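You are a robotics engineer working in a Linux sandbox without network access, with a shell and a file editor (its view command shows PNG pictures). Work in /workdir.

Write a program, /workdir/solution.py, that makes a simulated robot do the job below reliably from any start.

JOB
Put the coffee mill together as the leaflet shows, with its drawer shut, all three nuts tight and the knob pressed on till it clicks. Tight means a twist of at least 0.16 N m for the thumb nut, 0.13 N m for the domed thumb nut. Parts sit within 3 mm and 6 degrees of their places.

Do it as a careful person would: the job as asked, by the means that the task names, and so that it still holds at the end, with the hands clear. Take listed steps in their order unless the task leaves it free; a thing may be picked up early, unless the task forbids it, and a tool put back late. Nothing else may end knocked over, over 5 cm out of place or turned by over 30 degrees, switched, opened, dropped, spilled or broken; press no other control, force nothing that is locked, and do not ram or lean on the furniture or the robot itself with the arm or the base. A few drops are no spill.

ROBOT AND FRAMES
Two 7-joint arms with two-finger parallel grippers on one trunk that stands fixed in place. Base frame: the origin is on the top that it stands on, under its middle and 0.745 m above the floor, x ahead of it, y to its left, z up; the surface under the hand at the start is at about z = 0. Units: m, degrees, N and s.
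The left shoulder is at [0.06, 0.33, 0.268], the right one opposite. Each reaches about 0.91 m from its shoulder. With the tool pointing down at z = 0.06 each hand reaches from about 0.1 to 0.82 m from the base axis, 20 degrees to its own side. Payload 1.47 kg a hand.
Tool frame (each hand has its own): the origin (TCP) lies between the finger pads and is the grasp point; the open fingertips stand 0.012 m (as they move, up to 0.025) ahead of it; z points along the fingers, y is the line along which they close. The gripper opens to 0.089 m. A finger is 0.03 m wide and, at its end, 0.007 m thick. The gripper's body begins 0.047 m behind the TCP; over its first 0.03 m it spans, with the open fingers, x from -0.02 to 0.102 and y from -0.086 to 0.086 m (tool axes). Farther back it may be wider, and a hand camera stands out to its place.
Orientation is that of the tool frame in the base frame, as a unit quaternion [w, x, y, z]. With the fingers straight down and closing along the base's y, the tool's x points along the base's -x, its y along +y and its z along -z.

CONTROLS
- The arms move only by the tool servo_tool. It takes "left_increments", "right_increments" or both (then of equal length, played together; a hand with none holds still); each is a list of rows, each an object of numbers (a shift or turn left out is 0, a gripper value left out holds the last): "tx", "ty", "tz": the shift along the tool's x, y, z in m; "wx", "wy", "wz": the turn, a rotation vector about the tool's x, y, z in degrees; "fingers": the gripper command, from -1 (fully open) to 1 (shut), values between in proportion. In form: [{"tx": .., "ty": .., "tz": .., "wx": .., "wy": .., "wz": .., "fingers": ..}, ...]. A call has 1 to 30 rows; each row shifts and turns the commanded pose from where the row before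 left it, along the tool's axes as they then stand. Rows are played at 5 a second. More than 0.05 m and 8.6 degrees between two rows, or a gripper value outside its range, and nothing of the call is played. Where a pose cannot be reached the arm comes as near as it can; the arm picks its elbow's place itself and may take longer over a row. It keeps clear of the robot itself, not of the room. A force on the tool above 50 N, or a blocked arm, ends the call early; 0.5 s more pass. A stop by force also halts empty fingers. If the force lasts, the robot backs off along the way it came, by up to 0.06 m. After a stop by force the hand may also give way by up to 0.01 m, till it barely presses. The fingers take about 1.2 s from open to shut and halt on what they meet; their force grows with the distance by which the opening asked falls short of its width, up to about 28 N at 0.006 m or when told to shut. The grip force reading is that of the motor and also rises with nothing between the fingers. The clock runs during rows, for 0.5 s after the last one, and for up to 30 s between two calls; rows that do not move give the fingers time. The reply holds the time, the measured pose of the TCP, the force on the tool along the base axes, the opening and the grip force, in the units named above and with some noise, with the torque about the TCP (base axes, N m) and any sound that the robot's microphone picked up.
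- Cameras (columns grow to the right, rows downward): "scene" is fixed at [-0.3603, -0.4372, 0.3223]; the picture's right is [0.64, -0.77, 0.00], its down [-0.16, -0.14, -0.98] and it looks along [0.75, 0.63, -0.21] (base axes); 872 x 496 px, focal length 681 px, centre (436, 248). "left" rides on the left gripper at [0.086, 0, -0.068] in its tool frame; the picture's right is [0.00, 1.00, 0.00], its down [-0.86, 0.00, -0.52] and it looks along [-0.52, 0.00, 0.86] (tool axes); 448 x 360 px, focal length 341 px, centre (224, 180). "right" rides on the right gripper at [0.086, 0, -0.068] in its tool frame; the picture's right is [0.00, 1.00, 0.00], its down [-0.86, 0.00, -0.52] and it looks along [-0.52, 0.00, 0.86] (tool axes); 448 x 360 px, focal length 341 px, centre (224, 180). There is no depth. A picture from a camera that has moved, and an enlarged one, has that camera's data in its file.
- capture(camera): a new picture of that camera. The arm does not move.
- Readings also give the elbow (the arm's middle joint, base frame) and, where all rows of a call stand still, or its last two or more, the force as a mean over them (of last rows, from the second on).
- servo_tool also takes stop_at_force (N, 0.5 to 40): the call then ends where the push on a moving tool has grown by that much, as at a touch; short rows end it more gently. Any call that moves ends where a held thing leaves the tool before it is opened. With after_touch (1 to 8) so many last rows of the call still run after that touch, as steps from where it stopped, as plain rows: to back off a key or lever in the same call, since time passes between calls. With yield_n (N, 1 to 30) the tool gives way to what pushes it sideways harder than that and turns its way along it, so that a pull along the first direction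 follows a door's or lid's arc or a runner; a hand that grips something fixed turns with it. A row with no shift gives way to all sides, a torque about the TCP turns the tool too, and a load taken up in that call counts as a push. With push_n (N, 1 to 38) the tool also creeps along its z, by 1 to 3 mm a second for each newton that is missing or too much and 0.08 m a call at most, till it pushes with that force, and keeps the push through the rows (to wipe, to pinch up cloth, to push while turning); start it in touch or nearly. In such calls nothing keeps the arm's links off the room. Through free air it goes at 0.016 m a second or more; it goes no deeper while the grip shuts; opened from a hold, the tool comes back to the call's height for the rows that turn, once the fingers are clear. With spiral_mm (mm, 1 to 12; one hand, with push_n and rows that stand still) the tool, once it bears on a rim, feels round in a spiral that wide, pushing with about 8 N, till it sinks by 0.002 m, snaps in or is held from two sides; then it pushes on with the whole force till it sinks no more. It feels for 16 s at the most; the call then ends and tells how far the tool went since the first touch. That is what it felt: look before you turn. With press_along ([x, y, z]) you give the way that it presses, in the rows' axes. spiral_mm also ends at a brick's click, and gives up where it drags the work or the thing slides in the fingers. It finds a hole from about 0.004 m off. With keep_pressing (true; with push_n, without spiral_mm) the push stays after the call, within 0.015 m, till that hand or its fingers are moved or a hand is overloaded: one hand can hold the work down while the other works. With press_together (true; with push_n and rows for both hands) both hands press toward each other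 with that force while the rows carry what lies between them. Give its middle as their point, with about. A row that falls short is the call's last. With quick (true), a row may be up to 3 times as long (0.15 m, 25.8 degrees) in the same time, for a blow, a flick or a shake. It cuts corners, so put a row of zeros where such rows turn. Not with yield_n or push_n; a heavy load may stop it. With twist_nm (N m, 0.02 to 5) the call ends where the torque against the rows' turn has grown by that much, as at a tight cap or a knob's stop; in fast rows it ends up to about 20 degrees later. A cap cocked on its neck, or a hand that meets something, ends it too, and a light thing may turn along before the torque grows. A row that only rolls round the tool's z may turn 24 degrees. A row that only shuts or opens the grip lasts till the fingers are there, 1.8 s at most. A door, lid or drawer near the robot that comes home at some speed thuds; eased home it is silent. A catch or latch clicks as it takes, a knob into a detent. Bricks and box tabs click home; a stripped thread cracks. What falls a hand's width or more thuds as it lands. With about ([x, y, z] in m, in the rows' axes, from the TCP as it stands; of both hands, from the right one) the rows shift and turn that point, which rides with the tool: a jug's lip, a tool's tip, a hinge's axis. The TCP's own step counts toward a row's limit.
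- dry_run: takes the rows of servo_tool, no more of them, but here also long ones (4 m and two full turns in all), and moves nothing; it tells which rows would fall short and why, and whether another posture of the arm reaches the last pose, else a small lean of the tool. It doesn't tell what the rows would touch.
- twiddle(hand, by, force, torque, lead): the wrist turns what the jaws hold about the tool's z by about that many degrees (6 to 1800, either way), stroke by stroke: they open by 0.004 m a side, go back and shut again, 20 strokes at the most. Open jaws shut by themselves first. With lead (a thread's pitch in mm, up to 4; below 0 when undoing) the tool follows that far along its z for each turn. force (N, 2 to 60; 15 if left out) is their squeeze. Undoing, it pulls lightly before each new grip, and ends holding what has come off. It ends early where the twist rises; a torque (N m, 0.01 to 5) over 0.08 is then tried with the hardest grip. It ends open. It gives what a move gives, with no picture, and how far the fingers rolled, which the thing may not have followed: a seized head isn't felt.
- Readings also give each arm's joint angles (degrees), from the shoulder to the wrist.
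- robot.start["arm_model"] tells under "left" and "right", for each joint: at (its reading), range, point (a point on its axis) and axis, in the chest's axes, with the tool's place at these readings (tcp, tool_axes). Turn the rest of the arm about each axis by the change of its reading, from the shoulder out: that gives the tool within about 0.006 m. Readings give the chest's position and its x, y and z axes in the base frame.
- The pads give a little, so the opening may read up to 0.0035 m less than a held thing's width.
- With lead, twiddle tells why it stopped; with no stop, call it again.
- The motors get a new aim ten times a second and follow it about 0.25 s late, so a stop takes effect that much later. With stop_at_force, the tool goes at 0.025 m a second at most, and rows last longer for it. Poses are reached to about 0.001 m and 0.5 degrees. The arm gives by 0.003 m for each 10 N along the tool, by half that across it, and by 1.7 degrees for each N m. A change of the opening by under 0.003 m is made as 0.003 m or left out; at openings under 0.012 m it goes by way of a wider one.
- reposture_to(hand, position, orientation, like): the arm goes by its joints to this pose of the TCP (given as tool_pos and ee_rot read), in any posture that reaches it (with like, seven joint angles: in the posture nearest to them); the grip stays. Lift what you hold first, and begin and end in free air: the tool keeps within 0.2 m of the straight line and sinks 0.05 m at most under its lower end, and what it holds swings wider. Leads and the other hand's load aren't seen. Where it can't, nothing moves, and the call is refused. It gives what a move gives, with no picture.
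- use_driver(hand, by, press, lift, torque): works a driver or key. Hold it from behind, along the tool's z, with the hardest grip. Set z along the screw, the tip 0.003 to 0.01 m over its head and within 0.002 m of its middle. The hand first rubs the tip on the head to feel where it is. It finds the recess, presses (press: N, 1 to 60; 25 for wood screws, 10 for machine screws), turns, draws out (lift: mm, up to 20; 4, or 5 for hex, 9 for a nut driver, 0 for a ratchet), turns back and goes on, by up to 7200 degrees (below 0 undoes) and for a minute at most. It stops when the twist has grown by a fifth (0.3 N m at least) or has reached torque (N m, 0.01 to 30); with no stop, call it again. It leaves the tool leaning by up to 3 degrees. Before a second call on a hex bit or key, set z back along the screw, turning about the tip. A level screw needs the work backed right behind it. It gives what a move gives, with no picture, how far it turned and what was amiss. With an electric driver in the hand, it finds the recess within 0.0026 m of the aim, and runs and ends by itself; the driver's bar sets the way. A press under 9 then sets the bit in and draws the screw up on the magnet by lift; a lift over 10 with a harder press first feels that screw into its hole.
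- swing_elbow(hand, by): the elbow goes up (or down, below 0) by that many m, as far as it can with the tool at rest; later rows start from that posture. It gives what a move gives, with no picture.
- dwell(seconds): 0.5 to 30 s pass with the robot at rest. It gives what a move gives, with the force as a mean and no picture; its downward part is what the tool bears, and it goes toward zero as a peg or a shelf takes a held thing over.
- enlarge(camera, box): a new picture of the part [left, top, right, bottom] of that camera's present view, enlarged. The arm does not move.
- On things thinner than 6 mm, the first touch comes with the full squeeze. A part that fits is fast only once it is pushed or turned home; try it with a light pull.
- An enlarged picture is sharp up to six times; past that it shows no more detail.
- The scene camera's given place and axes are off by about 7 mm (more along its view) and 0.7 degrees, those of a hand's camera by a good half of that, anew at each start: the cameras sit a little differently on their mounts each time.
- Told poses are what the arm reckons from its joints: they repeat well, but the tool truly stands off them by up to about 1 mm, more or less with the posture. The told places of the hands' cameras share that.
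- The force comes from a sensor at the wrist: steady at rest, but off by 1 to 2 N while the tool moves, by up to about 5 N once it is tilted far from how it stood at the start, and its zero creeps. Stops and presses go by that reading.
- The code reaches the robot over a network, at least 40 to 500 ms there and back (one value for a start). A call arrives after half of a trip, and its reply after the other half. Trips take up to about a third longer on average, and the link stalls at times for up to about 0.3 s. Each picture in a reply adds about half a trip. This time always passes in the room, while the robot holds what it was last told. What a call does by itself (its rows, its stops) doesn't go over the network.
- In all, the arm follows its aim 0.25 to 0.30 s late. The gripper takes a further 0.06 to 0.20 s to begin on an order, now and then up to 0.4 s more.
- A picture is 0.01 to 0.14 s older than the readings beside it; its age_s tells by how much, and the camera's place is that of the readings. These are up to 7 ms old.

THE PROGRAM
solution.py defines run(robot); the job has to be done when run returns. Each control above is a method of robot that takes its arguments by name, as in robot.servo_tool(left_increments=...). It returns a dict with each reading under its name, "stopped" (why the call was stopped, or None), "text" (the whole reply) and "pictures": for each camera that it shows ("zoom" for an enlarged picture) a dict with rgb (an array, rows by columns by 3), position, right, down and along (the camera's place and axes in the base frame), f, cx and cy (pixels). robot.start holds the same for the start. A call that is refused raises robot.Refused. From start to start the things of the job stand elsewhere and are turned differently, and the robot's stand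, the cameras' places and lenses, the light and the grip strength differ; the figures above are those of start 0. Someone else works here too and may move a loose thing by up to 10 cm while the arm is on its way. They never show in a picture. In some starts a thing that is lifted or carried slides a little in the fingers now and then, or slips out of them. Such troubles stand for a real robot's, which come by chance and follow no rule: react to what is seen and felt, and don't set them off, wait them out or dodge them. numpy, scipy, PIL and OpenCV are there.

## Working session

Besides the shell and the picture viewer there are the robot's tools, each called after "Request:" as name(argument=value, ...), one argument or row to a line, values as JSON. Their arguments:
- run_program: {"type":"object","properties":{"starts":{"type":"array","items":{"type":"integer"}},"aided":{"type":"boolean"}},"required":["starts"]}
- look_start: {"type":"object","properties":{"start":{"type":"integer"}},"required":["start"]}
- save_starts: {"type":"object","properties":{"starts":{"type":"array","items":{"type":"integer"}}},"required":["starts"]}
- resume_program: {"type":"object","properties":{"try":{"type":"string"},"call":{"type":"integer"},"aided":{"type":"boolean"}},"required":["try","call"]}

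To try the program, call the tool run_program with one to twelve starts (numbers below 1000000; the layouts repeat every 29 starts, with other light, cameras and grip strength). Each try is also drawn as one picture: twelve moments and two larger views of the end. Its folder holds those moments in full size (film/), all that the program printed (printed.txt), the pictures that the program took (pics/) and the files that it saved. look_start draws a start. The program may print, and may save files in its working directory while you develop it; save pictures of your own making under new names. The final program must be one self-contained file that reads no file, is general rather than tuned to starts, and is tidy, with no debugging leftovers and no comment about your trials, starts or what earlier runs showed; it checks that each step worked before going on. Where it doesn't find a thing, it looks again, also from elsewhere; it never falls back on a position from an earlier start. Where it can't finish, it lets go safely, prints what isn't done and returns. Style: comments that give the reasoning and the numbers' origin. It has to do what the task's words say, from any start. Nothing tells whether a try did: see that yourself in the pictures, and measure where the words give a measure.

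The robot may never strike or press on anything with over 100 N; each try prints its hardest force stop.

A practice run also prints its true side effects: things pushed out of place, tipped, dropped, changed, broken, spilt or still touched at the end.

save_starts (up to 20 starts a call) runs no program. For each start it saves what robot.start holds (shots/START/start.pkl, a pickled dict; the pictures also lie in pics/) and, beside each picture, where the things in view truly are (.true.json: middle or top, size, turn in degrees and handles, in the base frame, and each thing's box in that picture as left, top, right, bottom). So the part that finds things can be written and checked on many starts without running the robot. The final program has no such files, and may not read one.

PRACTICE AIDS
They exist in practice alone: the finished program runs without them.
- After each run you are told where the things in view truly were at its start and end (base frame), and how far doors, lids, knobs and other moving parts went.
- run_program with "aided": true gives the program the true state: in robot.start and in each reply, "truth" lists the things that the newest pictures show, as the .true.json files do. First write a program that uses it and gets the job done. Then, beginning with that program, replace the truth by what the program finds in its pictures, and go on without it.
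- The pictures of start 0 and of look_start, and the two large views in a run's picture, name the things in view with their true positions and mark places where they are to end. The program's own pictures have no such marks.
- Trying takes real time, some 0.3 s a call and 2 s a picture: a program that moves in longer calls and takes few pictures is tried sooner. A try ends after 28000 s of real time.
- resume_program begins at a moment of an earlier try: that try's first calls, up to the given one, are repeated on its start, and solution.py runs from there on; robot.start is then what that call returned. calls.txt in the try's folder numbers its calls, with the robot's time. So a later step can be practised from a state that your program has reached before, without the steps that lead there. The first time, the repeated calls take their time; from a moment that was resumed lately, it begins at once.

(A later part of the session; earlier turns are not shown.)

```bash
cd /workdir; ls; cat dev/cfg.json; wc -l src/*.py
```

```text
dev
pics
runs
shots
solution.py
src
start0
tmp
{"all":{"limit":5600,"inrow":5,"most":16},"36":{"doubt":true}}
   267 src/a_geom.py
   121 src/b_parts.py
   280 src/c_vision.py
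   278 src/d_hand.py
   320 src/e_find.py
   211 src/f_grip.py
   538 src/g_work.py
   570 src/h_job.py
  2585 total
```

```bash
cd /workdir; cat src/a_geom.py src/b_parts.py src/d_hand.py
```

```text
import bisect
import collections
import contextlib
import functools
import heapq
import itertools

import cv2
import numpy as np
from scipy import ndimage
from scipy.spatial import ConvexHull, KDTree
from scipy.spatial.transform import Rotation

# ---------------------------------------------------------------------------------------------
# Poses are 4 x 4 matrices.  Lengths are in mm and angles in degrees, except in calls to the robot.
# ---------------------------------------------------------------------------------------------
X, Y, Z = np.eye(3)
norm = np.linalg.norm


def unit(v):
    return v / np.maximum(norm(v, axis=-1, keepdims=True), 1e-9)


def shift(x=0.0, y=0.0, z=0.0):
    pose = np.eye(4)
    pose[:3, 3] = (x, y, z) if np.isscalar(x) else x
    return pose


def turn(axis, degrees=1.0):
    pose = np.eye(4)
    pose[:3, :3] = Rotation.from_rotvec(np.asarray(axis, float) * degrees, degrees=True).as_matrix()
    return pose


def inv(pose):
    return np.linalg.inv(pose)


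def apply(pose, points):
    return np.asarray(points, float) @ pose[:3, :3].T + pose[:3, 3]


def rotvec(pose):
    return Rotation.from_matrix(pose[:3, :3]).as_rotvec(degrees=True)


def angle(a, b):
    return float(np.degrees(np.arccos(np.clip(unit(a) @ unit(b), -1, 1))))


def heading(v):
    return float(np.degrees(np.arctan2(v[1], v[0])))


def wrap(degrees, period=360.0):
    return (degrees + period / 2) % period - period / 2


def spun(pose, about, by):
    """The pose turned by the rotation vector `by` (base axes) round the point `about`."""
    return shift(about) @ turn(by) @ shift(-np.asarray(about)) @ pose


def swing(a, b):
    """The rotation vector of the shortest turn from direction a to direction b."""
    axis = np.cross(a, b)
    return (unit(axis) if norm(axis) > 1e-6 else unit(np.cross(a, [0.6, 0.8, 0.1]))) * angle(a, b)


def lattice(step, *spans):
    """Shifts on a grid; each span is (from, to) along x, y and z."""
    return np.stack(np.meshgrid(*(np.arange(a, b + 0.01, step) for a, b in spans)), -1).reshape(-1, 3)


# ---------------------------------------------------------------------------------------------
# Shapes: turned and extruded pieces.  A shape knows its edges (for finding it in pictures) and
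# the distance from any point to it (for what hides what, and for keeping clear).
# ---------------------------------------------------------------------------------------------
def polygon_distance(corners, u, v):
    """Signed distance from the points (u, v) to a polygon, below 0 inside."""
    square, inside = np.full(u.shape, np.inf), np.zeros(u.shape, bool)
    for a, b in zip(corners, np.roll(corners, -1, 0)):
        (du, dv), pu, pv = b - a, u - a[0], v - a[1]
        t = np.clip((pu * du + pv * dv) / (du * du + dv * dv), 0, 1)
        square = np.minimum(square, (pu - t * du) ** 2 + (pv - t * dv) ** 2)
        if dv:
            inside ^= ((a[1] > v) != (b[1] > v)) & (pu < pv * du / dv)
    return np.where(inside, -1, 1) * np.sqrt(square)


class Piece:
    """A polygon that is turned round z (given as r, z) or drawn out along z (given as x, y)."""

    def __init__(self, corners, heights=None, at=np.eye(4), hole=False, stuff=""):
        corners = np.array(corners, float)
        u, v = corners.T
        self.corners = corners if u @ np.roll(v, -1) > v @ np.roll(u, -1) else corners[::-1]
        self.heights, self.at, self.hole, self.stuff = heights, at, hole, stuff

    def distance(self, points):
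        x, y, z = apply(inv(self.at), points).T
        if self.heights is None:
            # The side that lies on the axis is no surface, so it is moved out of the way.
            corners = self.corners - np.outer(self.corners[:, 0] == 0, [50, 0])
            return polygon_distance(corners, np.hypot(x, y), z)
        across = polygon_distance(self.corners, x, y)
        along = np.maximum(self.heights[0] - z, z - self.heights[1])
        outside = np.hypot(np.maximum(across, 0), np.maximum(along, 0))
        return outside + np.minimum(np.maximum(across, along), 0)

    def lines(self):
        """The mesh's lines, each as: start, end and the normals of the two faces that meet there."""
        a, b = self.corners, np.roll(self.corners, -1, 0)
        out = unit((b - a)[:, ::-1] * [1, -1])
        lines = []
        for p, q, n, before in zip(a, b, out, np.roll(out, 1, 0)):
            if self.heights is not None:
                low, high = self.heights
                side = [*n, 0]
                lines += [([*p, low], [*q, low], side, -Z), ([*p, high], [*q, high], side, Z),
                          ([*p, low], [*p, high], side, [*before, 0])]
                continue
            step = np.pi / 24
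            for t in np.arange(48) * step:
                def at(rz, dt):
                    return [rz[0] * np.cos(t + dt * step), rz[0] * np.sin(t + dt * step), rz[1]]
                if p[0] > 0:
                    lines.append((at(p, 0), at(p, 1), at(n, 0.5), at(before, 0.5)))
                if abs(n[0]) > 0.05 and p[0] + q[0] > 0:
                    lines.append((at(p, 0), at(q, 0), at(n, 0.5), at(n, -0.5)))
        lines = np.array(lines, float) @ self.at[:3, :3].T
        lines[:, :2] += self.at[:3, 3]
        lines[:, 2:] *= -1 if self.hole else 1
        return lines


def lathe(*profile, **more):
    return Piece(profile, **more)


def rod(radius, low, high, **more):
    return lathe((0, low), (radius, low), (radius, high), (0, high), **more)


def box(x0, x1, y0, y1, z0, z1, **more):
    return Piece([(x0, y0), (x1, y0), (x1, y1), (x0, y1)], (z0, z1), **more)


class Shape:
    MARGIN = 8.0

    def __init__(self, *pieces, cell=0.5, period=360):
        """`period` is the turn round z after which it looks the same again, or 0 for a round shape."""
        self.pieces, self.cell, self.period = pieces, cell, period
        lines = np.concatenate([piece.lines() for piece in pieces])
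        length = norm(lines[:, 1] - lines[:, 0], axis=1)
        count = np.ceil(length / (2.5 * cell)).astype(int)
        share = np.concatenate([(np.arange(n) + 0.5) / n for n in count])[:, None]
        start, end, first, second = np.repeat(lines, count, 0).transpose(1, 0, 2)
        points = start + share * (end - start)
        outward = unit(first + second)
        # Lines that are buried in another piece, or where two pieces lie flush, are no edges.
        keep = (self.exact(points + 0.3 * outward) > 0.05) & (np.abs(self.exact(points)) < 0.25)
        keep &= np.minimum(self.exact(points + 0.3 * first), self.exact(points + 0.3 * second)) > -0.25
        self.points, self.along, self.outward = points[keep], unit(end - start)[keep], outward[keep]
        self.first, self.second = first[keep], second[keep]
        self.length = np.repeat(length / count, count)[keep]
        self.crease = (self.first * self.second).sum(1) < 0.8
        self.low, self.high = self.points.min(0), self.points.max(0)
        self.middle, self.radius = (self.low + self.high) / 2, norm(self.high - self.low) / 2
        self.field = None
        self.skin, self.facing, self.stuff = self.surface(max(2.5, 3 * cell))

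    def surface(self, spacing):
        """Evenly spread points on the faces, with their normals and what they are made of."""
        axes = [np.linspace(a, b, int((b - a) / spacing) + 2) for a, b in zip(self.low - 0.1, self.high + 0.1)]
        points = np.stack(np.meshgrid(*axes), -1).reshape(-1, 3)
        points = points[np.abs(self.exact(points)) < 0.55 * spacing]
        points = np.random.default_rng(0).permutation(points)  # so that any part of the list is a fair sample
        for _ in range(2):
            d = self.exact(points)
            normals = unit(np.stack([self.exact(points + 0.05 * e) - d for e in (X, Y, Z)], 1))
            points = points - d[:, None] * normals
        solid = [piece for piece in self.pieces if not piece.hole]
        nearest = np.argmin([piece.distance(points) for piece in solid], axis=0)
        return points, normals, np.array([piece.stuff for piece in solid])[nearest]

    def exact(self, points):
        distance = np.full(len(points), np.inf)
        for piece in self.pieces:
            d = piece.distance(points)
            distance = np.maximum(distance, -d) if piece.hole else np.minimum(distance, d)
        return distance

    def distance(self, points):
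        """As exact(), but read from a table that is made at the first use."""
        origin = self.low - self.MARGIN
        if self.field is None:
            xs, ys, zs = (np.arange(a, b + self.MARGIN, self.cell) for a, b in zip(origin, self.high))
            plane = np.stack(np.meshgrid(0, ys, zs, indexing="ij"), -1).reshape(-1, 3)
            slices = [self.exact(plane + x * X).astype(np.float32) for x in xs]
            self.field = np.reshape(slices, (len(xs), len(ys), len(zs)))
        index = np.rint((points - origin) / self.cell).astype(int)
        held = np.clip(index, 0, np.array(self.field.shape) - 1)
        beyond = np.sqrt(((index - held) ** 2).sum(-1)) * self.cell
        return self.field[held[..., 0], held[..., 1], held[..., 2]] + beyond

    def hides(self, points, eye):
        """Which points (in the shape's frame) are hidden from the eye by this shape."""
        ray = unit(eye - points)
        nearest = ((self.middle - points) * ray).sum(1)
        todo = np.flatnonzero(norm(points + nearest[:, None] * ray - self.middle, axis=1) < self.radius)
        depth = np.maximum(nearest - self.radius, self.cell)
        hidden = np.zeros(len(points), bool)
        while len(todo):
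            d = self.distance(points[todo] + depth[todo, None] * ray[todo])
            hidden[todo] = d < -0.3 * self.cell
            depth[todo] += np.maximum(d, 2 * self.cell)
            todo = todo[~hidden[todo] & (depth[todo] < nearest[todo] + self.radius)]
        return hidden

    def edges(self, eye, most):
        """Evenly spread points (as indices) on the outlines and creases that the eye sees."""
        ray = eye - self.points
        a, b = (ray * self.first).sum(1) > 0, (ray * self.second).sum(1) > 0
        index = np.flatnonzero((a != b) | (self.crease & a))
        seen = norm(np.cross(unit(ray[index]), self.along[index]), axis=1) * self.length[index]
        run = np.cumsum(seen)
        index = np.unique(index[np.searchsorted(run, (np.arange(most) + 0.5) / most * run[-1])])
        return index[~self.hides(self.points[index] + 0.6 * self.cell * self.outward[index], eye)]


class Vast(Shape):
    distance = Shape.exact  # too large for a table of distances


def gap(points, solids, most=20.0):
    """How far the points keep from the table and from the solids (shape, pose), up to `most`."""
    least = min(most, points[:, 2].min())
    low, high = points.min(0), points.max(0)
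    for shape, pose in solids:
        middle = apply(pose, shape.middle)
        if least < 0 or norm(middle - np.clip(middle, low, high)) > shape.radius + least:
            continue
        local = (points - pose[:3, 3]) @ pose[:3, :3]
        local = local[(np.abs(local - shape.middle) < shape.high - shape.middle + least).all(1)]
        if len(local):
            rough = shape.distance(local)
            if rough.min() < least + shape.cell:
                least = min(least, shape.exact(local[np.argsort(rough)[:60]]).min())
    return least


def gap_bounds(poses, points, solids, most=5.0):
    """For each pose, a distance that gap() can't exceed.  This is quick with few points."""
    poses = np.array(poses)
    points = points @ poses[:, :3, :3].transpose(0, 2, 1) + poses[:, None, :3, 3]
    least, low, high = np.minimum(points[..., 2].min(1), most), points.min(1), points.max(1)
    for shape, pose in solids:
        middle = apply(pose, shape.middle)
        near = np.flatnonzero((norm(middle - np.clip(middle, low, high), axis=1) < shape.radius + most) & (least > 0))
        local = (points[near] - pose[:3, 3]) @ pose[:3, :3]
        which, index = np.nonzero((np.abs(local - shape.middle) < shape.high - shape.middle + most).all(-1))
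        np.minimum.at(least, near[which], shape.distance(local[which, index]) + 0.5 * shape.cell)
    return least
# ---------------------------------------------------------------------------------------------
# The kit, measured on enlarged pictures.  Each part has its origin under it, on the axis of the
# mill, and stands as it will in the mill, whose x points from the drawer to the back.
# ---------------------------------------------------------------------------------------------
POST_Y, POST_TOP = 55.0, 142.0
CASE_HALF, CASE_TOP, PLINTH_TOP = 64.0, 80.0, 12.0
CRANK_ARM = 80.0
BOARD_TOP = 10.0


def segment(radius, chord):
    t = np.linspace(-1, 1, 28) * np.arccos(chord / radius)
    return radius * np.c_[np.cos(t), np.sin(t)]


def rounded(half, low, high, radius):
    t = np.radians([0, 30, 60, 90, 90, 120, 150, 180, 180, 210, 240, 270, 270, 300, 330, 360])
    middles = [(half - radius, high - radius), (radius - half, high - radius),
               (radius - half, low + radius), (half - radius, low + radius)]
    return np.repeat(middles, 4, 0) + radius * np.c_[np.cos(t), np.sin(t)]


def pin(radius, low, high, **more):
    return lathe((0, low), (radius, low), (radius, high - 1), (radius - 1, high), (0, high), **more)


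# The plinth's edges are rounded by 3 mm; the box that has the same outline from above is a little smaller.
CASE = Shape(
    box(-89.6, 73.6, -73.6, 73.6, 1.4, 10.6, stuff="grey"),
    box(-63.7, 63.7, -63.7, 63.7, PLINTH_TOP, 79.7, stuff="brown"), box(-63.8, 32, -30.3, 30.3, 11.9, 47.7, hole=True),
    lathe((0, 79.8), (25, 79.8), (23.4, 78.3), (23.4, 66.3), (5.6, 66.3), (4, 65), (4, 58), (0, 58), hole=True),
    *(pin(2.9, 79.7, POST_TOP, at=shift(y=y), stuff="grey") for y in (-POST_Y, POST_Y)), cell=1.5)
DRAWER = Shape(
    box(0, 93.3, -28, 28, 0, 34.2, stuff="wood"), box(0, 89.1, -24, 24, 4.4, 34.25, hole=True),
    box(0, 93.35, -24, 24, 31.1, 34.25, hole=True), box(-6.3, 0, -33.8, 33.8, 0.4, 38.5, stuff="brown"),
    lathe((0, 0), (4, 0), (4, 8.8), (7, 8.8), (8, 9.8), (8, 16), (6.5, 17.5), (0, 17.5),
          at=shift(-6.3, 0, 21.4) @ turn(Y, -90), stuff="brass"), cell=1.0)
SQUARE = Shape(box(-3.3, 3.3, -3.3, 3.3, 89.8, 101.3, stuff="grey"), pin(2.5, 101.3, 112, stuff="grey"), cell=0.25)
SPINDLE = Shape(
    lathe((0, 0), (3, 0), (4, 1), (4, 13.7), (15.5, 13.7), (15.5, 17.5), (7.7, 37.5), (4.9, 37.5), (4.9, 89.8),
          (0, 89.8), stuff="grey"), *SQUARE.pieces, period=0)
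RING = Shape(lathe((19.4, 0), (22, 0), (23, 1), (23, 27), (22, 28), (19.4, 28), stuff="grey"), period=0)
HOPPER = Shape(lathe((23.6, 0), (27, 0), (27, 14), (46, 30.7), (46, 42), (43.5, 42), (43.5, 32.6), (23.6, 14.7),
                     stuff="copper"), cell=0.8, period=0)
BRIDGE = Shape(box(-11, 11, -67, 67, 0, 7.8, stuff="grey"), rod(5.6, -0.05, 7.85, hole=True),
               *(rod(3.7, -0.05, 7.85, hole=True, at=shift(y=y)) for y in (-POST_Y, POST_Y)), period=180)
NUT = Shape(lathe((4.1, 0), (6.8, 0), (6.8, 4), (11.4, 4), (11.4, 14), (4.1, 14), (3.2, 13.1), (3.2, 0.9),
< truncated lines 315-352 >
...ounded(16, -41, 0, 2), (-7, 0), at=FLATWISE), BACKING, box(-13, 13, 4, 17, -58, -39),
    Piece([(8, -44), (14, -38), (32, -56), (50, -60), (50, -80), (8, -80)], (-8, 8), at=EDGEWISE), cell=1.0)
PALM = Shape(
    Piece([(-20, -46), (26, -46), (37, -150), (-37, -150)], (-52, 52), at=FLATWISE),
    box(-54, -28, -22, 22, -119, -79), box(68, 106, -14, 14, -94, -60),
    Piece([(30, -130), (30, -112), (75, -80), (85, -92)], (-7, 7), at=FLATWISE),
    rod(50, -290, -150), cell=3.0)


def tip_ahead(opening):
    """The fingers hang on links of 55 mm, so their tips come forward as they shut (12 to 25 mm)."""
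    return 12.0 + np.sqrt(55.0 ** 2 - (opening / 2 - 9) ** 2) - 42.05


def fingers(tool, opening):
    return [(FINGER, tool @ turn(Z, side) @ shift(0, opening / 2, tip_ahead(opening))) for side in (0, 180)]


@functools.lru_cache(maxsize=64)
def hull(opening):
    """Points on the hand.  The palm is known less well than the fingers, so it is taken 3 mm larger."""
    finger = np.vstack([FINGER.points[::2], FINGER.skin[::3]])
    front = lattice(4, (-18, 24), (-50, 50), (-43, -43))  # so dense that the spindle can't pass between
    palm = np.vstack([front, PALM.skin + 3 * PALM.facing, PALM.points[::2] + 3 * PALM.outward[::2]])
    return np.vstack([palm, *(apply(pose, finger) for _, pose in fingers(np.eye(4), opening))])


@functools.lru_cache(maxsize=64)
def sketch(opening):
    """A few of the hand's points: its outermost ones and a sample of the rest."""
    points = hull(opening)
    return np.vstack([points[ConvexHull(points).vertices[::2]], points[::25]])


# The robot's own foot plate, mast and arm bases.
FOOT = Shape(box(-60, 100, -45, 45, 0, 100), rod(40, 0, 420), cell=4.0)
ARM_BASE = Shape(rod(66, 0, 330), cell=4.0)
# ---------------------------------------------------------------------------------------------
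# One arm: moving, feeling, gripping and looking.
# ---------------------------------------------------------------------------------------------
DOWN = turn(Y, 180)  # fingers straight down, camera toward the robot
CRUISING = 200.0     # an empty hand at this height clears the mill and all else that may have been moved


class Setback(Exception):
    """A step didn't go as meant.  It is tried again from a fresh look."""


class Obstructed(Setback):
    """Something is where nothing was known to be."""

    def __init__(self, point):
        super().__init__("a hand met something on its way down")
        self.point = point


class Lost(Setback):
    """A search of the whole table was in vain."""


def raised(tool, height):
    return shift(z=max(0.0, height - tool[2, 3])) @ tool


def twist_of(tool):
    """How far the tool is turned round the vertical, apart from its lean."""
    return heading((turn(swing(tool[:3, 2], -Z)) @ tool @ DOWN)[:2, 0])


def camera_pose(target, distance, bearing, pitch):
    """The tool pose from which its camera looks at `target` along that bearing and down by `pitch`."""
    camera = turn(Z, bearing) @ turn(Y, pitch) @ turn(Y, 90) @ turn(Z, 90) @ shift(z=-distance)
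    return shift(target) @ camera @ inv(CAMERA)


def rows_along(poses):
    rows = []
    for a, b in zip(poses, poses[1:]):
        step = inv(a) @ b
        rows.append(dict(zip(("tx", "ty", "tz", "wx", "wy", "wz"), map(float, (*step[:3, 3] / 1000, *rotvec(step))))))
    return rows


def apart(a, b):
    """How far two poses are from each other, in mm and in degrees."""
    return float(norm(a[:3, 3] - b[:3, 3])), float(norm(rotvec(a @ inv(b))))


def between(a, b, step):
    """Poses from a to b, at most `step` mm and 8 degrees apart."""
    far, by = b[:3, 3] - a[:3, 3], rotvec(b @ inv(a))
    count = int(max(norm(far) / step, norm(by) / 8)) + 2
    return [shift(t * far) @ spun(a, a[:3, 3], t * by) for t in np.linspace(0, 1, count)]


class Joints:
    """The arm's model."""

    def __init__(self, model, chest):
        self.at, self.axes, self.limits = (np.array(model[key], float) for key in ("at", "axis", "range"))
        self.points = 1000 * np.add(model["point"], chest)
        self.tool = shift(1000 * np.add(model["tcp"], chest))
        self.tool[:3, :3] = Rotation.from_matrix(np.transpose(model["tool_axes"])).as_matrix()

    def chain(self, angles):
        """The tool's pose, and each joint's point and axis."""
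        moved, points, axes = np.eye(4), [], []
        for point, axis, by in zip(self.points, self.axes, angles - self.at):
            points.append(apply(moved, point))
            axes.append(moved[:3, :3] @ axis)
            moved = moved @ spun(np.eye(4), point, axis * by)
        return moved @ self.tool, np.array(points), np.array(axes)

    def forward(self, angles):
        return self.chain(angles)[0]

    def bones(self, angles):
        """Points along the middle of the arm, which is about 100 mm thick."""
        tool, points, _ = self.chain(angles)
        corners = [*points[1:5], points[6], apply(tool, -120 * Z)]
        return np.vstack([np.linspace(a, b, int(norm(b - a) / 30) + 2) for a, b in zip(corners, corners[1:])])

    def solve(self, goal, angles):
        """Joint angles for that pose near the given ones, or None.  The upper arm's twist is changed last."""
        ease = np.array([1, 1, 0.2, 1, 1, 1, 1.0])
        for _ in range(40):
            tool, points, axes = self.chain(angles)
            error = np.r_[(goal - tool)[:3, 3] / 5, rotvec(goal @ inv(tool))]
            if norm(error) < 0.2:
                return angles
            # How the tool shifts (in units of 5 mm) and turns per degree of each joint.
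            rates = np.vstack([np.radians(np.cross(axes, tool[:3, 3] - points)).T / 5, axes.T])
            step = ease * np.linalg.lstsq(np.vstack([rates * ease, 0.05 * np.eye(7)]), np.r_[error, np.zeros(7)])[0]
            angles = np.clip(angles + step / max(1, norm(step) / 25), *(self.limits + [4, -4]).T)
        return None


class Hand:
    WRIST = (0, 0, -247)  # where the forearm comes to the tool's axis

    def __init__(self, robot, name, readings):
        self.robot, self.name, self.readings = robot, name, readings
        self.side = 1 if name == "left" else -1
        self.joints = Joints(robot.start["arm_model"][name], robot.start["chest position"])
        self.shoulder = self.joints.points[0]
        self.parking = shift(320, 450 * self.side, 330) @ turn(Z, 70 * self.side) @ DOWN
        self.mount, self.wood = np.eye(4), None
        self.error = np.zeros(3), np.zeros(3)  # the shift and the turn that the tool's readings lack
        self.part, self.hold = None, None  # what it holds, and that part's pose in the tool frame
        self.gripped = 0.0                 # the opening at which it took that part
        self.last_seen = (0.0, None)       # the belief and the pose that its camera last gave for it
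        self.doubt = False                 # whether only the other hand's camera can tell how it is held
        self.heard = ""                    # the sounds during its moves

    def call(self, control, **arguments):
        reply = getattr(self.robot, control)(**arguments)
        self.readings.update(reply)
        self.heard += reply["text"].partition("heard:")[2].split("\n")[0]
        if self.part:
            self.part.pose = self.pose @ self.hold
            if self.opening < 0.5 * self.gripped:
                self.lose_grip()
        return reply

    def lose_grip(self):
        part, self.part = self.part, None
        part.lose()
        raise Setback(f"the {part.name} slipped out of the fingers")

    def read(self, what):
        return np.array(self.readings[f"{self.name}_{what}"], float)

    @property
    def reckoned(self):
        pose = shift(self.read("tool_pos") * 1000)
        pose[:3, :3] = Rotation.from_quat(np.roll(self.read("ee_rot"), -1)).as_matrix()
        return pose

    @property
    def pose(self):
        pose = self.reckoned
        return shift(self.error[0]) @ spun(pose, pose[:3, 3], self.error[1])

    @property
    def opening(self):
        return float(np.clip(self.read("gripper_width") * 1000, 0, FULL_OPEN))

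    def points(self):
        """Points on the hand and on what it holds, in the tool frame."""
        load = [apply(self.hold, self.part.shape.skin[:700])] if self.part else []
        return np.vstack([hull(round(self.opening)), *load])

    def solids(self):
        return [(PALM, self.pose), *fingers(self.pose, self.opening)]

    def bearing_to(self, tool):
        return heading(apply(tool, self.WRIST) - self.shoulder)

    def roll(self, tool):
        """About where the last joint stands for this pose.  It ends where the camera faces the shoulder."""
        return wrap(twist_of(tool) - self.bearing_to(tool) - 180)

    def stretch(self, tool):
        return norm(apply(tool, self.WRIST) - self.shoulder)

    def clear_of_robot(self, bones):
        """The robot won't bring an arm's middle line nearer than this to its mast, or to the other arm's base."""
        mast, base = (norm(bones[:, :2] - axis, axis=1).min() for axis in (0, self.shoulder[:2] * [1, -1]))
        return mast > 115 and base > 210

    def strain(self, tool):
        """How awkward a pose is.  The elbow is fully bent at a stretch of 166 mm and straight near 710."""
        stretch, tilt = self.stretch(tool), angle(tool[:3, 2], -Z)
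        roll, out = abs(self.roll(tool)), norm(apply(tool, self.WRIST)[:2] - self.shoulder[:2])
        if not 205 < stretch < 690 or tilt > 82 or roll > 168 or out < 150:
            return np.inf
        if not self.clear_of_robot(apply(tool, [self.WRIST, -120 * Z])):
            return np.inf
        over = np.array([(265 - stretch) / 35, (stretch - 600) / 40, (roll - 110) / 30, tilt / 40])
        return float((np.maximum(over, 0) ** 2).sum())

    def plain_posture(self, tool):
        """Joint angles for the pose with the elbow on top, from where all joints have room both ways."""
        for forearm in (0, 70, -70):
            guess = [-self.side * self.bearing_to(tool), 0, 0, 110, forearm, 80, self.side * self.roll(tool)]
            angles = self.joints.solve(tool, np.array(guess, float))
            if angles is not None and abs(angles[2]) < 50:
                return angles if self.clear_of_robot(self.joints.bones(angles)) else None
        return None

    def keeps_off(self, angles, solids):
        """Whether there are such joint angles, and the arm above the hand then clears the table and the solids."""
        solids = [solid for solid in solids if solid[0] not in (FOOT, ARM_BASE)]
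        return angles is not None and gap(self.joints.bones(angles)[:-4], solids, 65) > 62

    def fits(self, tool, solids):
        return self.keeps_off(self.plain_posture(tool), solids)

    def keeps_from(self, tool, bones):
        """Whether the arm, with its tool at that pose, leaves room for another whose middle line is given."""
        angles = self.plain_posture(tool) if self.strain(tool) < np.inf else None
        return angles is not None and KDTree(bones).query(self.joints.bones(angles))[0].min() > 155

    def reposture(self, angles):
        goal = self.joints.forward(angles)
        try:
            reply = self.call("reposture_to", hand=self.name, position=(goal[:3, 3] / 1000).tolist(), like=angles.tolist(),
                              orientation=np.roll(Rotation.from_matrix(goal[:3, :3]).as_quat(), 1).tolist())
        except self.robot.Refused:
            return False
        if reply["stopped"]:
            self.wait(1.0)
            raise Setback(f"the {self.name} arm didn't get there ({reply['stopped']})")
        return True

    def reaches(self, *goals):
        rows = rows_along([self.pose, *goals])
        return "fall short" not in self.robot.dry_run(**{f"{self.name}_increments": rows})["text"]

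    def servo(self, rows, **options):
        for first in range(0, len(rows), 30):
            reply = self.call("servo_tool", **{f"{self.name}_increments": rows[first:first + 30]}, **options)
            if reply["stopped"]:
                break
        return reply

    def wait(self, seconds):
        return self.servo([{}] * round(5 * seconds))

    def move(self, goal, step=40.0):
        """Goes straight to the goal, with two still rows at the end for the arm to catch up."""
        reply = self.servo(rows_along(between(self.pose, goal, step)) + [{}, {}])
        if reply["stopped"] or apart(self.pose, goal)[0] > 12:
            self.wait(1.0)  # if the stop was for a slip, the fingers shut meanwhile
            raise Setback(f"the {self.name} arm didn't get there ({reply['stopped']})")

    def align(self, goal, within=0.3):
        """A move ends up to 1 mm off, but the readings tell by how much, so that is made up for.

        If something is in the way, each try would only press harder.
        """
        at_rest = self.read("wrist_force")
        for _ in range(4):
            far, turned = apart(self.pose, goal)
            if far < within and turned < 0.4 or norm(self.read("wrist_force") - at_rest) > 3:
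                break
            if self.servo(rows_along(between(self.pose, goal, 5.0)) + [{}, {}], stop_at_force=7.0)["stopped"]:
                break

    def feel(self, goal, force=5.0, step=4.0):
        """Goes toward the goal till something is in the way.  Tells whether it was."""
        return bool(self.servo(rows_along(between(self.pose, goal, step)), stop_at_force=force)["stopped"])

    def open_to(self, opening):
        self.servo([{"fingers": float(np.clip(1 - 2 * opening / FULL_OPEN, -1, 1))}])

    def look(self, target=None, radius=None):
        """A picture from where the hand is: the whole view, or enlarged to `radius` round `target`."""
        if target is None:
            told = self.robot.capture(camera=self.name)["pictures"][self.name]
        else:
            wide = self.robot.start["pictures"][self.name]
            size = np.array(wide["rgb"].shape[1::-1])
            p = apply(inv(self.pose @ CAMERA @ self.mount), target)
            # Enlarging gains nothing beyond six times.
            half = np.clip(wide["f"] * radius / p[2] / size[1], 1 / 12, 1 / 2) * size
            centre = np.clip(p[:2] / p[2] * wide["f"] + (wide["cx"], wide["cy"]), half, size - half)
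            corners = [int(round(c)) for c in (*(centre - half), *(centre + half))]
            told = self.robot.enlarge(camera=self.name, box=corners)["pictures"]["zoom"]
        # The tool's readings and the camera's place differ by up to 2 mm with the posture.  Things are
        # located from the camera's place, so the tool's pose is taken from it too.
        tool = told_pose(told) @ inv(CAMERA)
        self.error = (tool - self.reckoned)[:3, 3], rotvec(tool @ inv(self.reckoned))
        load = [(self.part.shape, tool @ self.hold)] if self.part else []
        return Picture(told, tool, self.mount, fingers(tool, self.opening) + load, self.wood)
```

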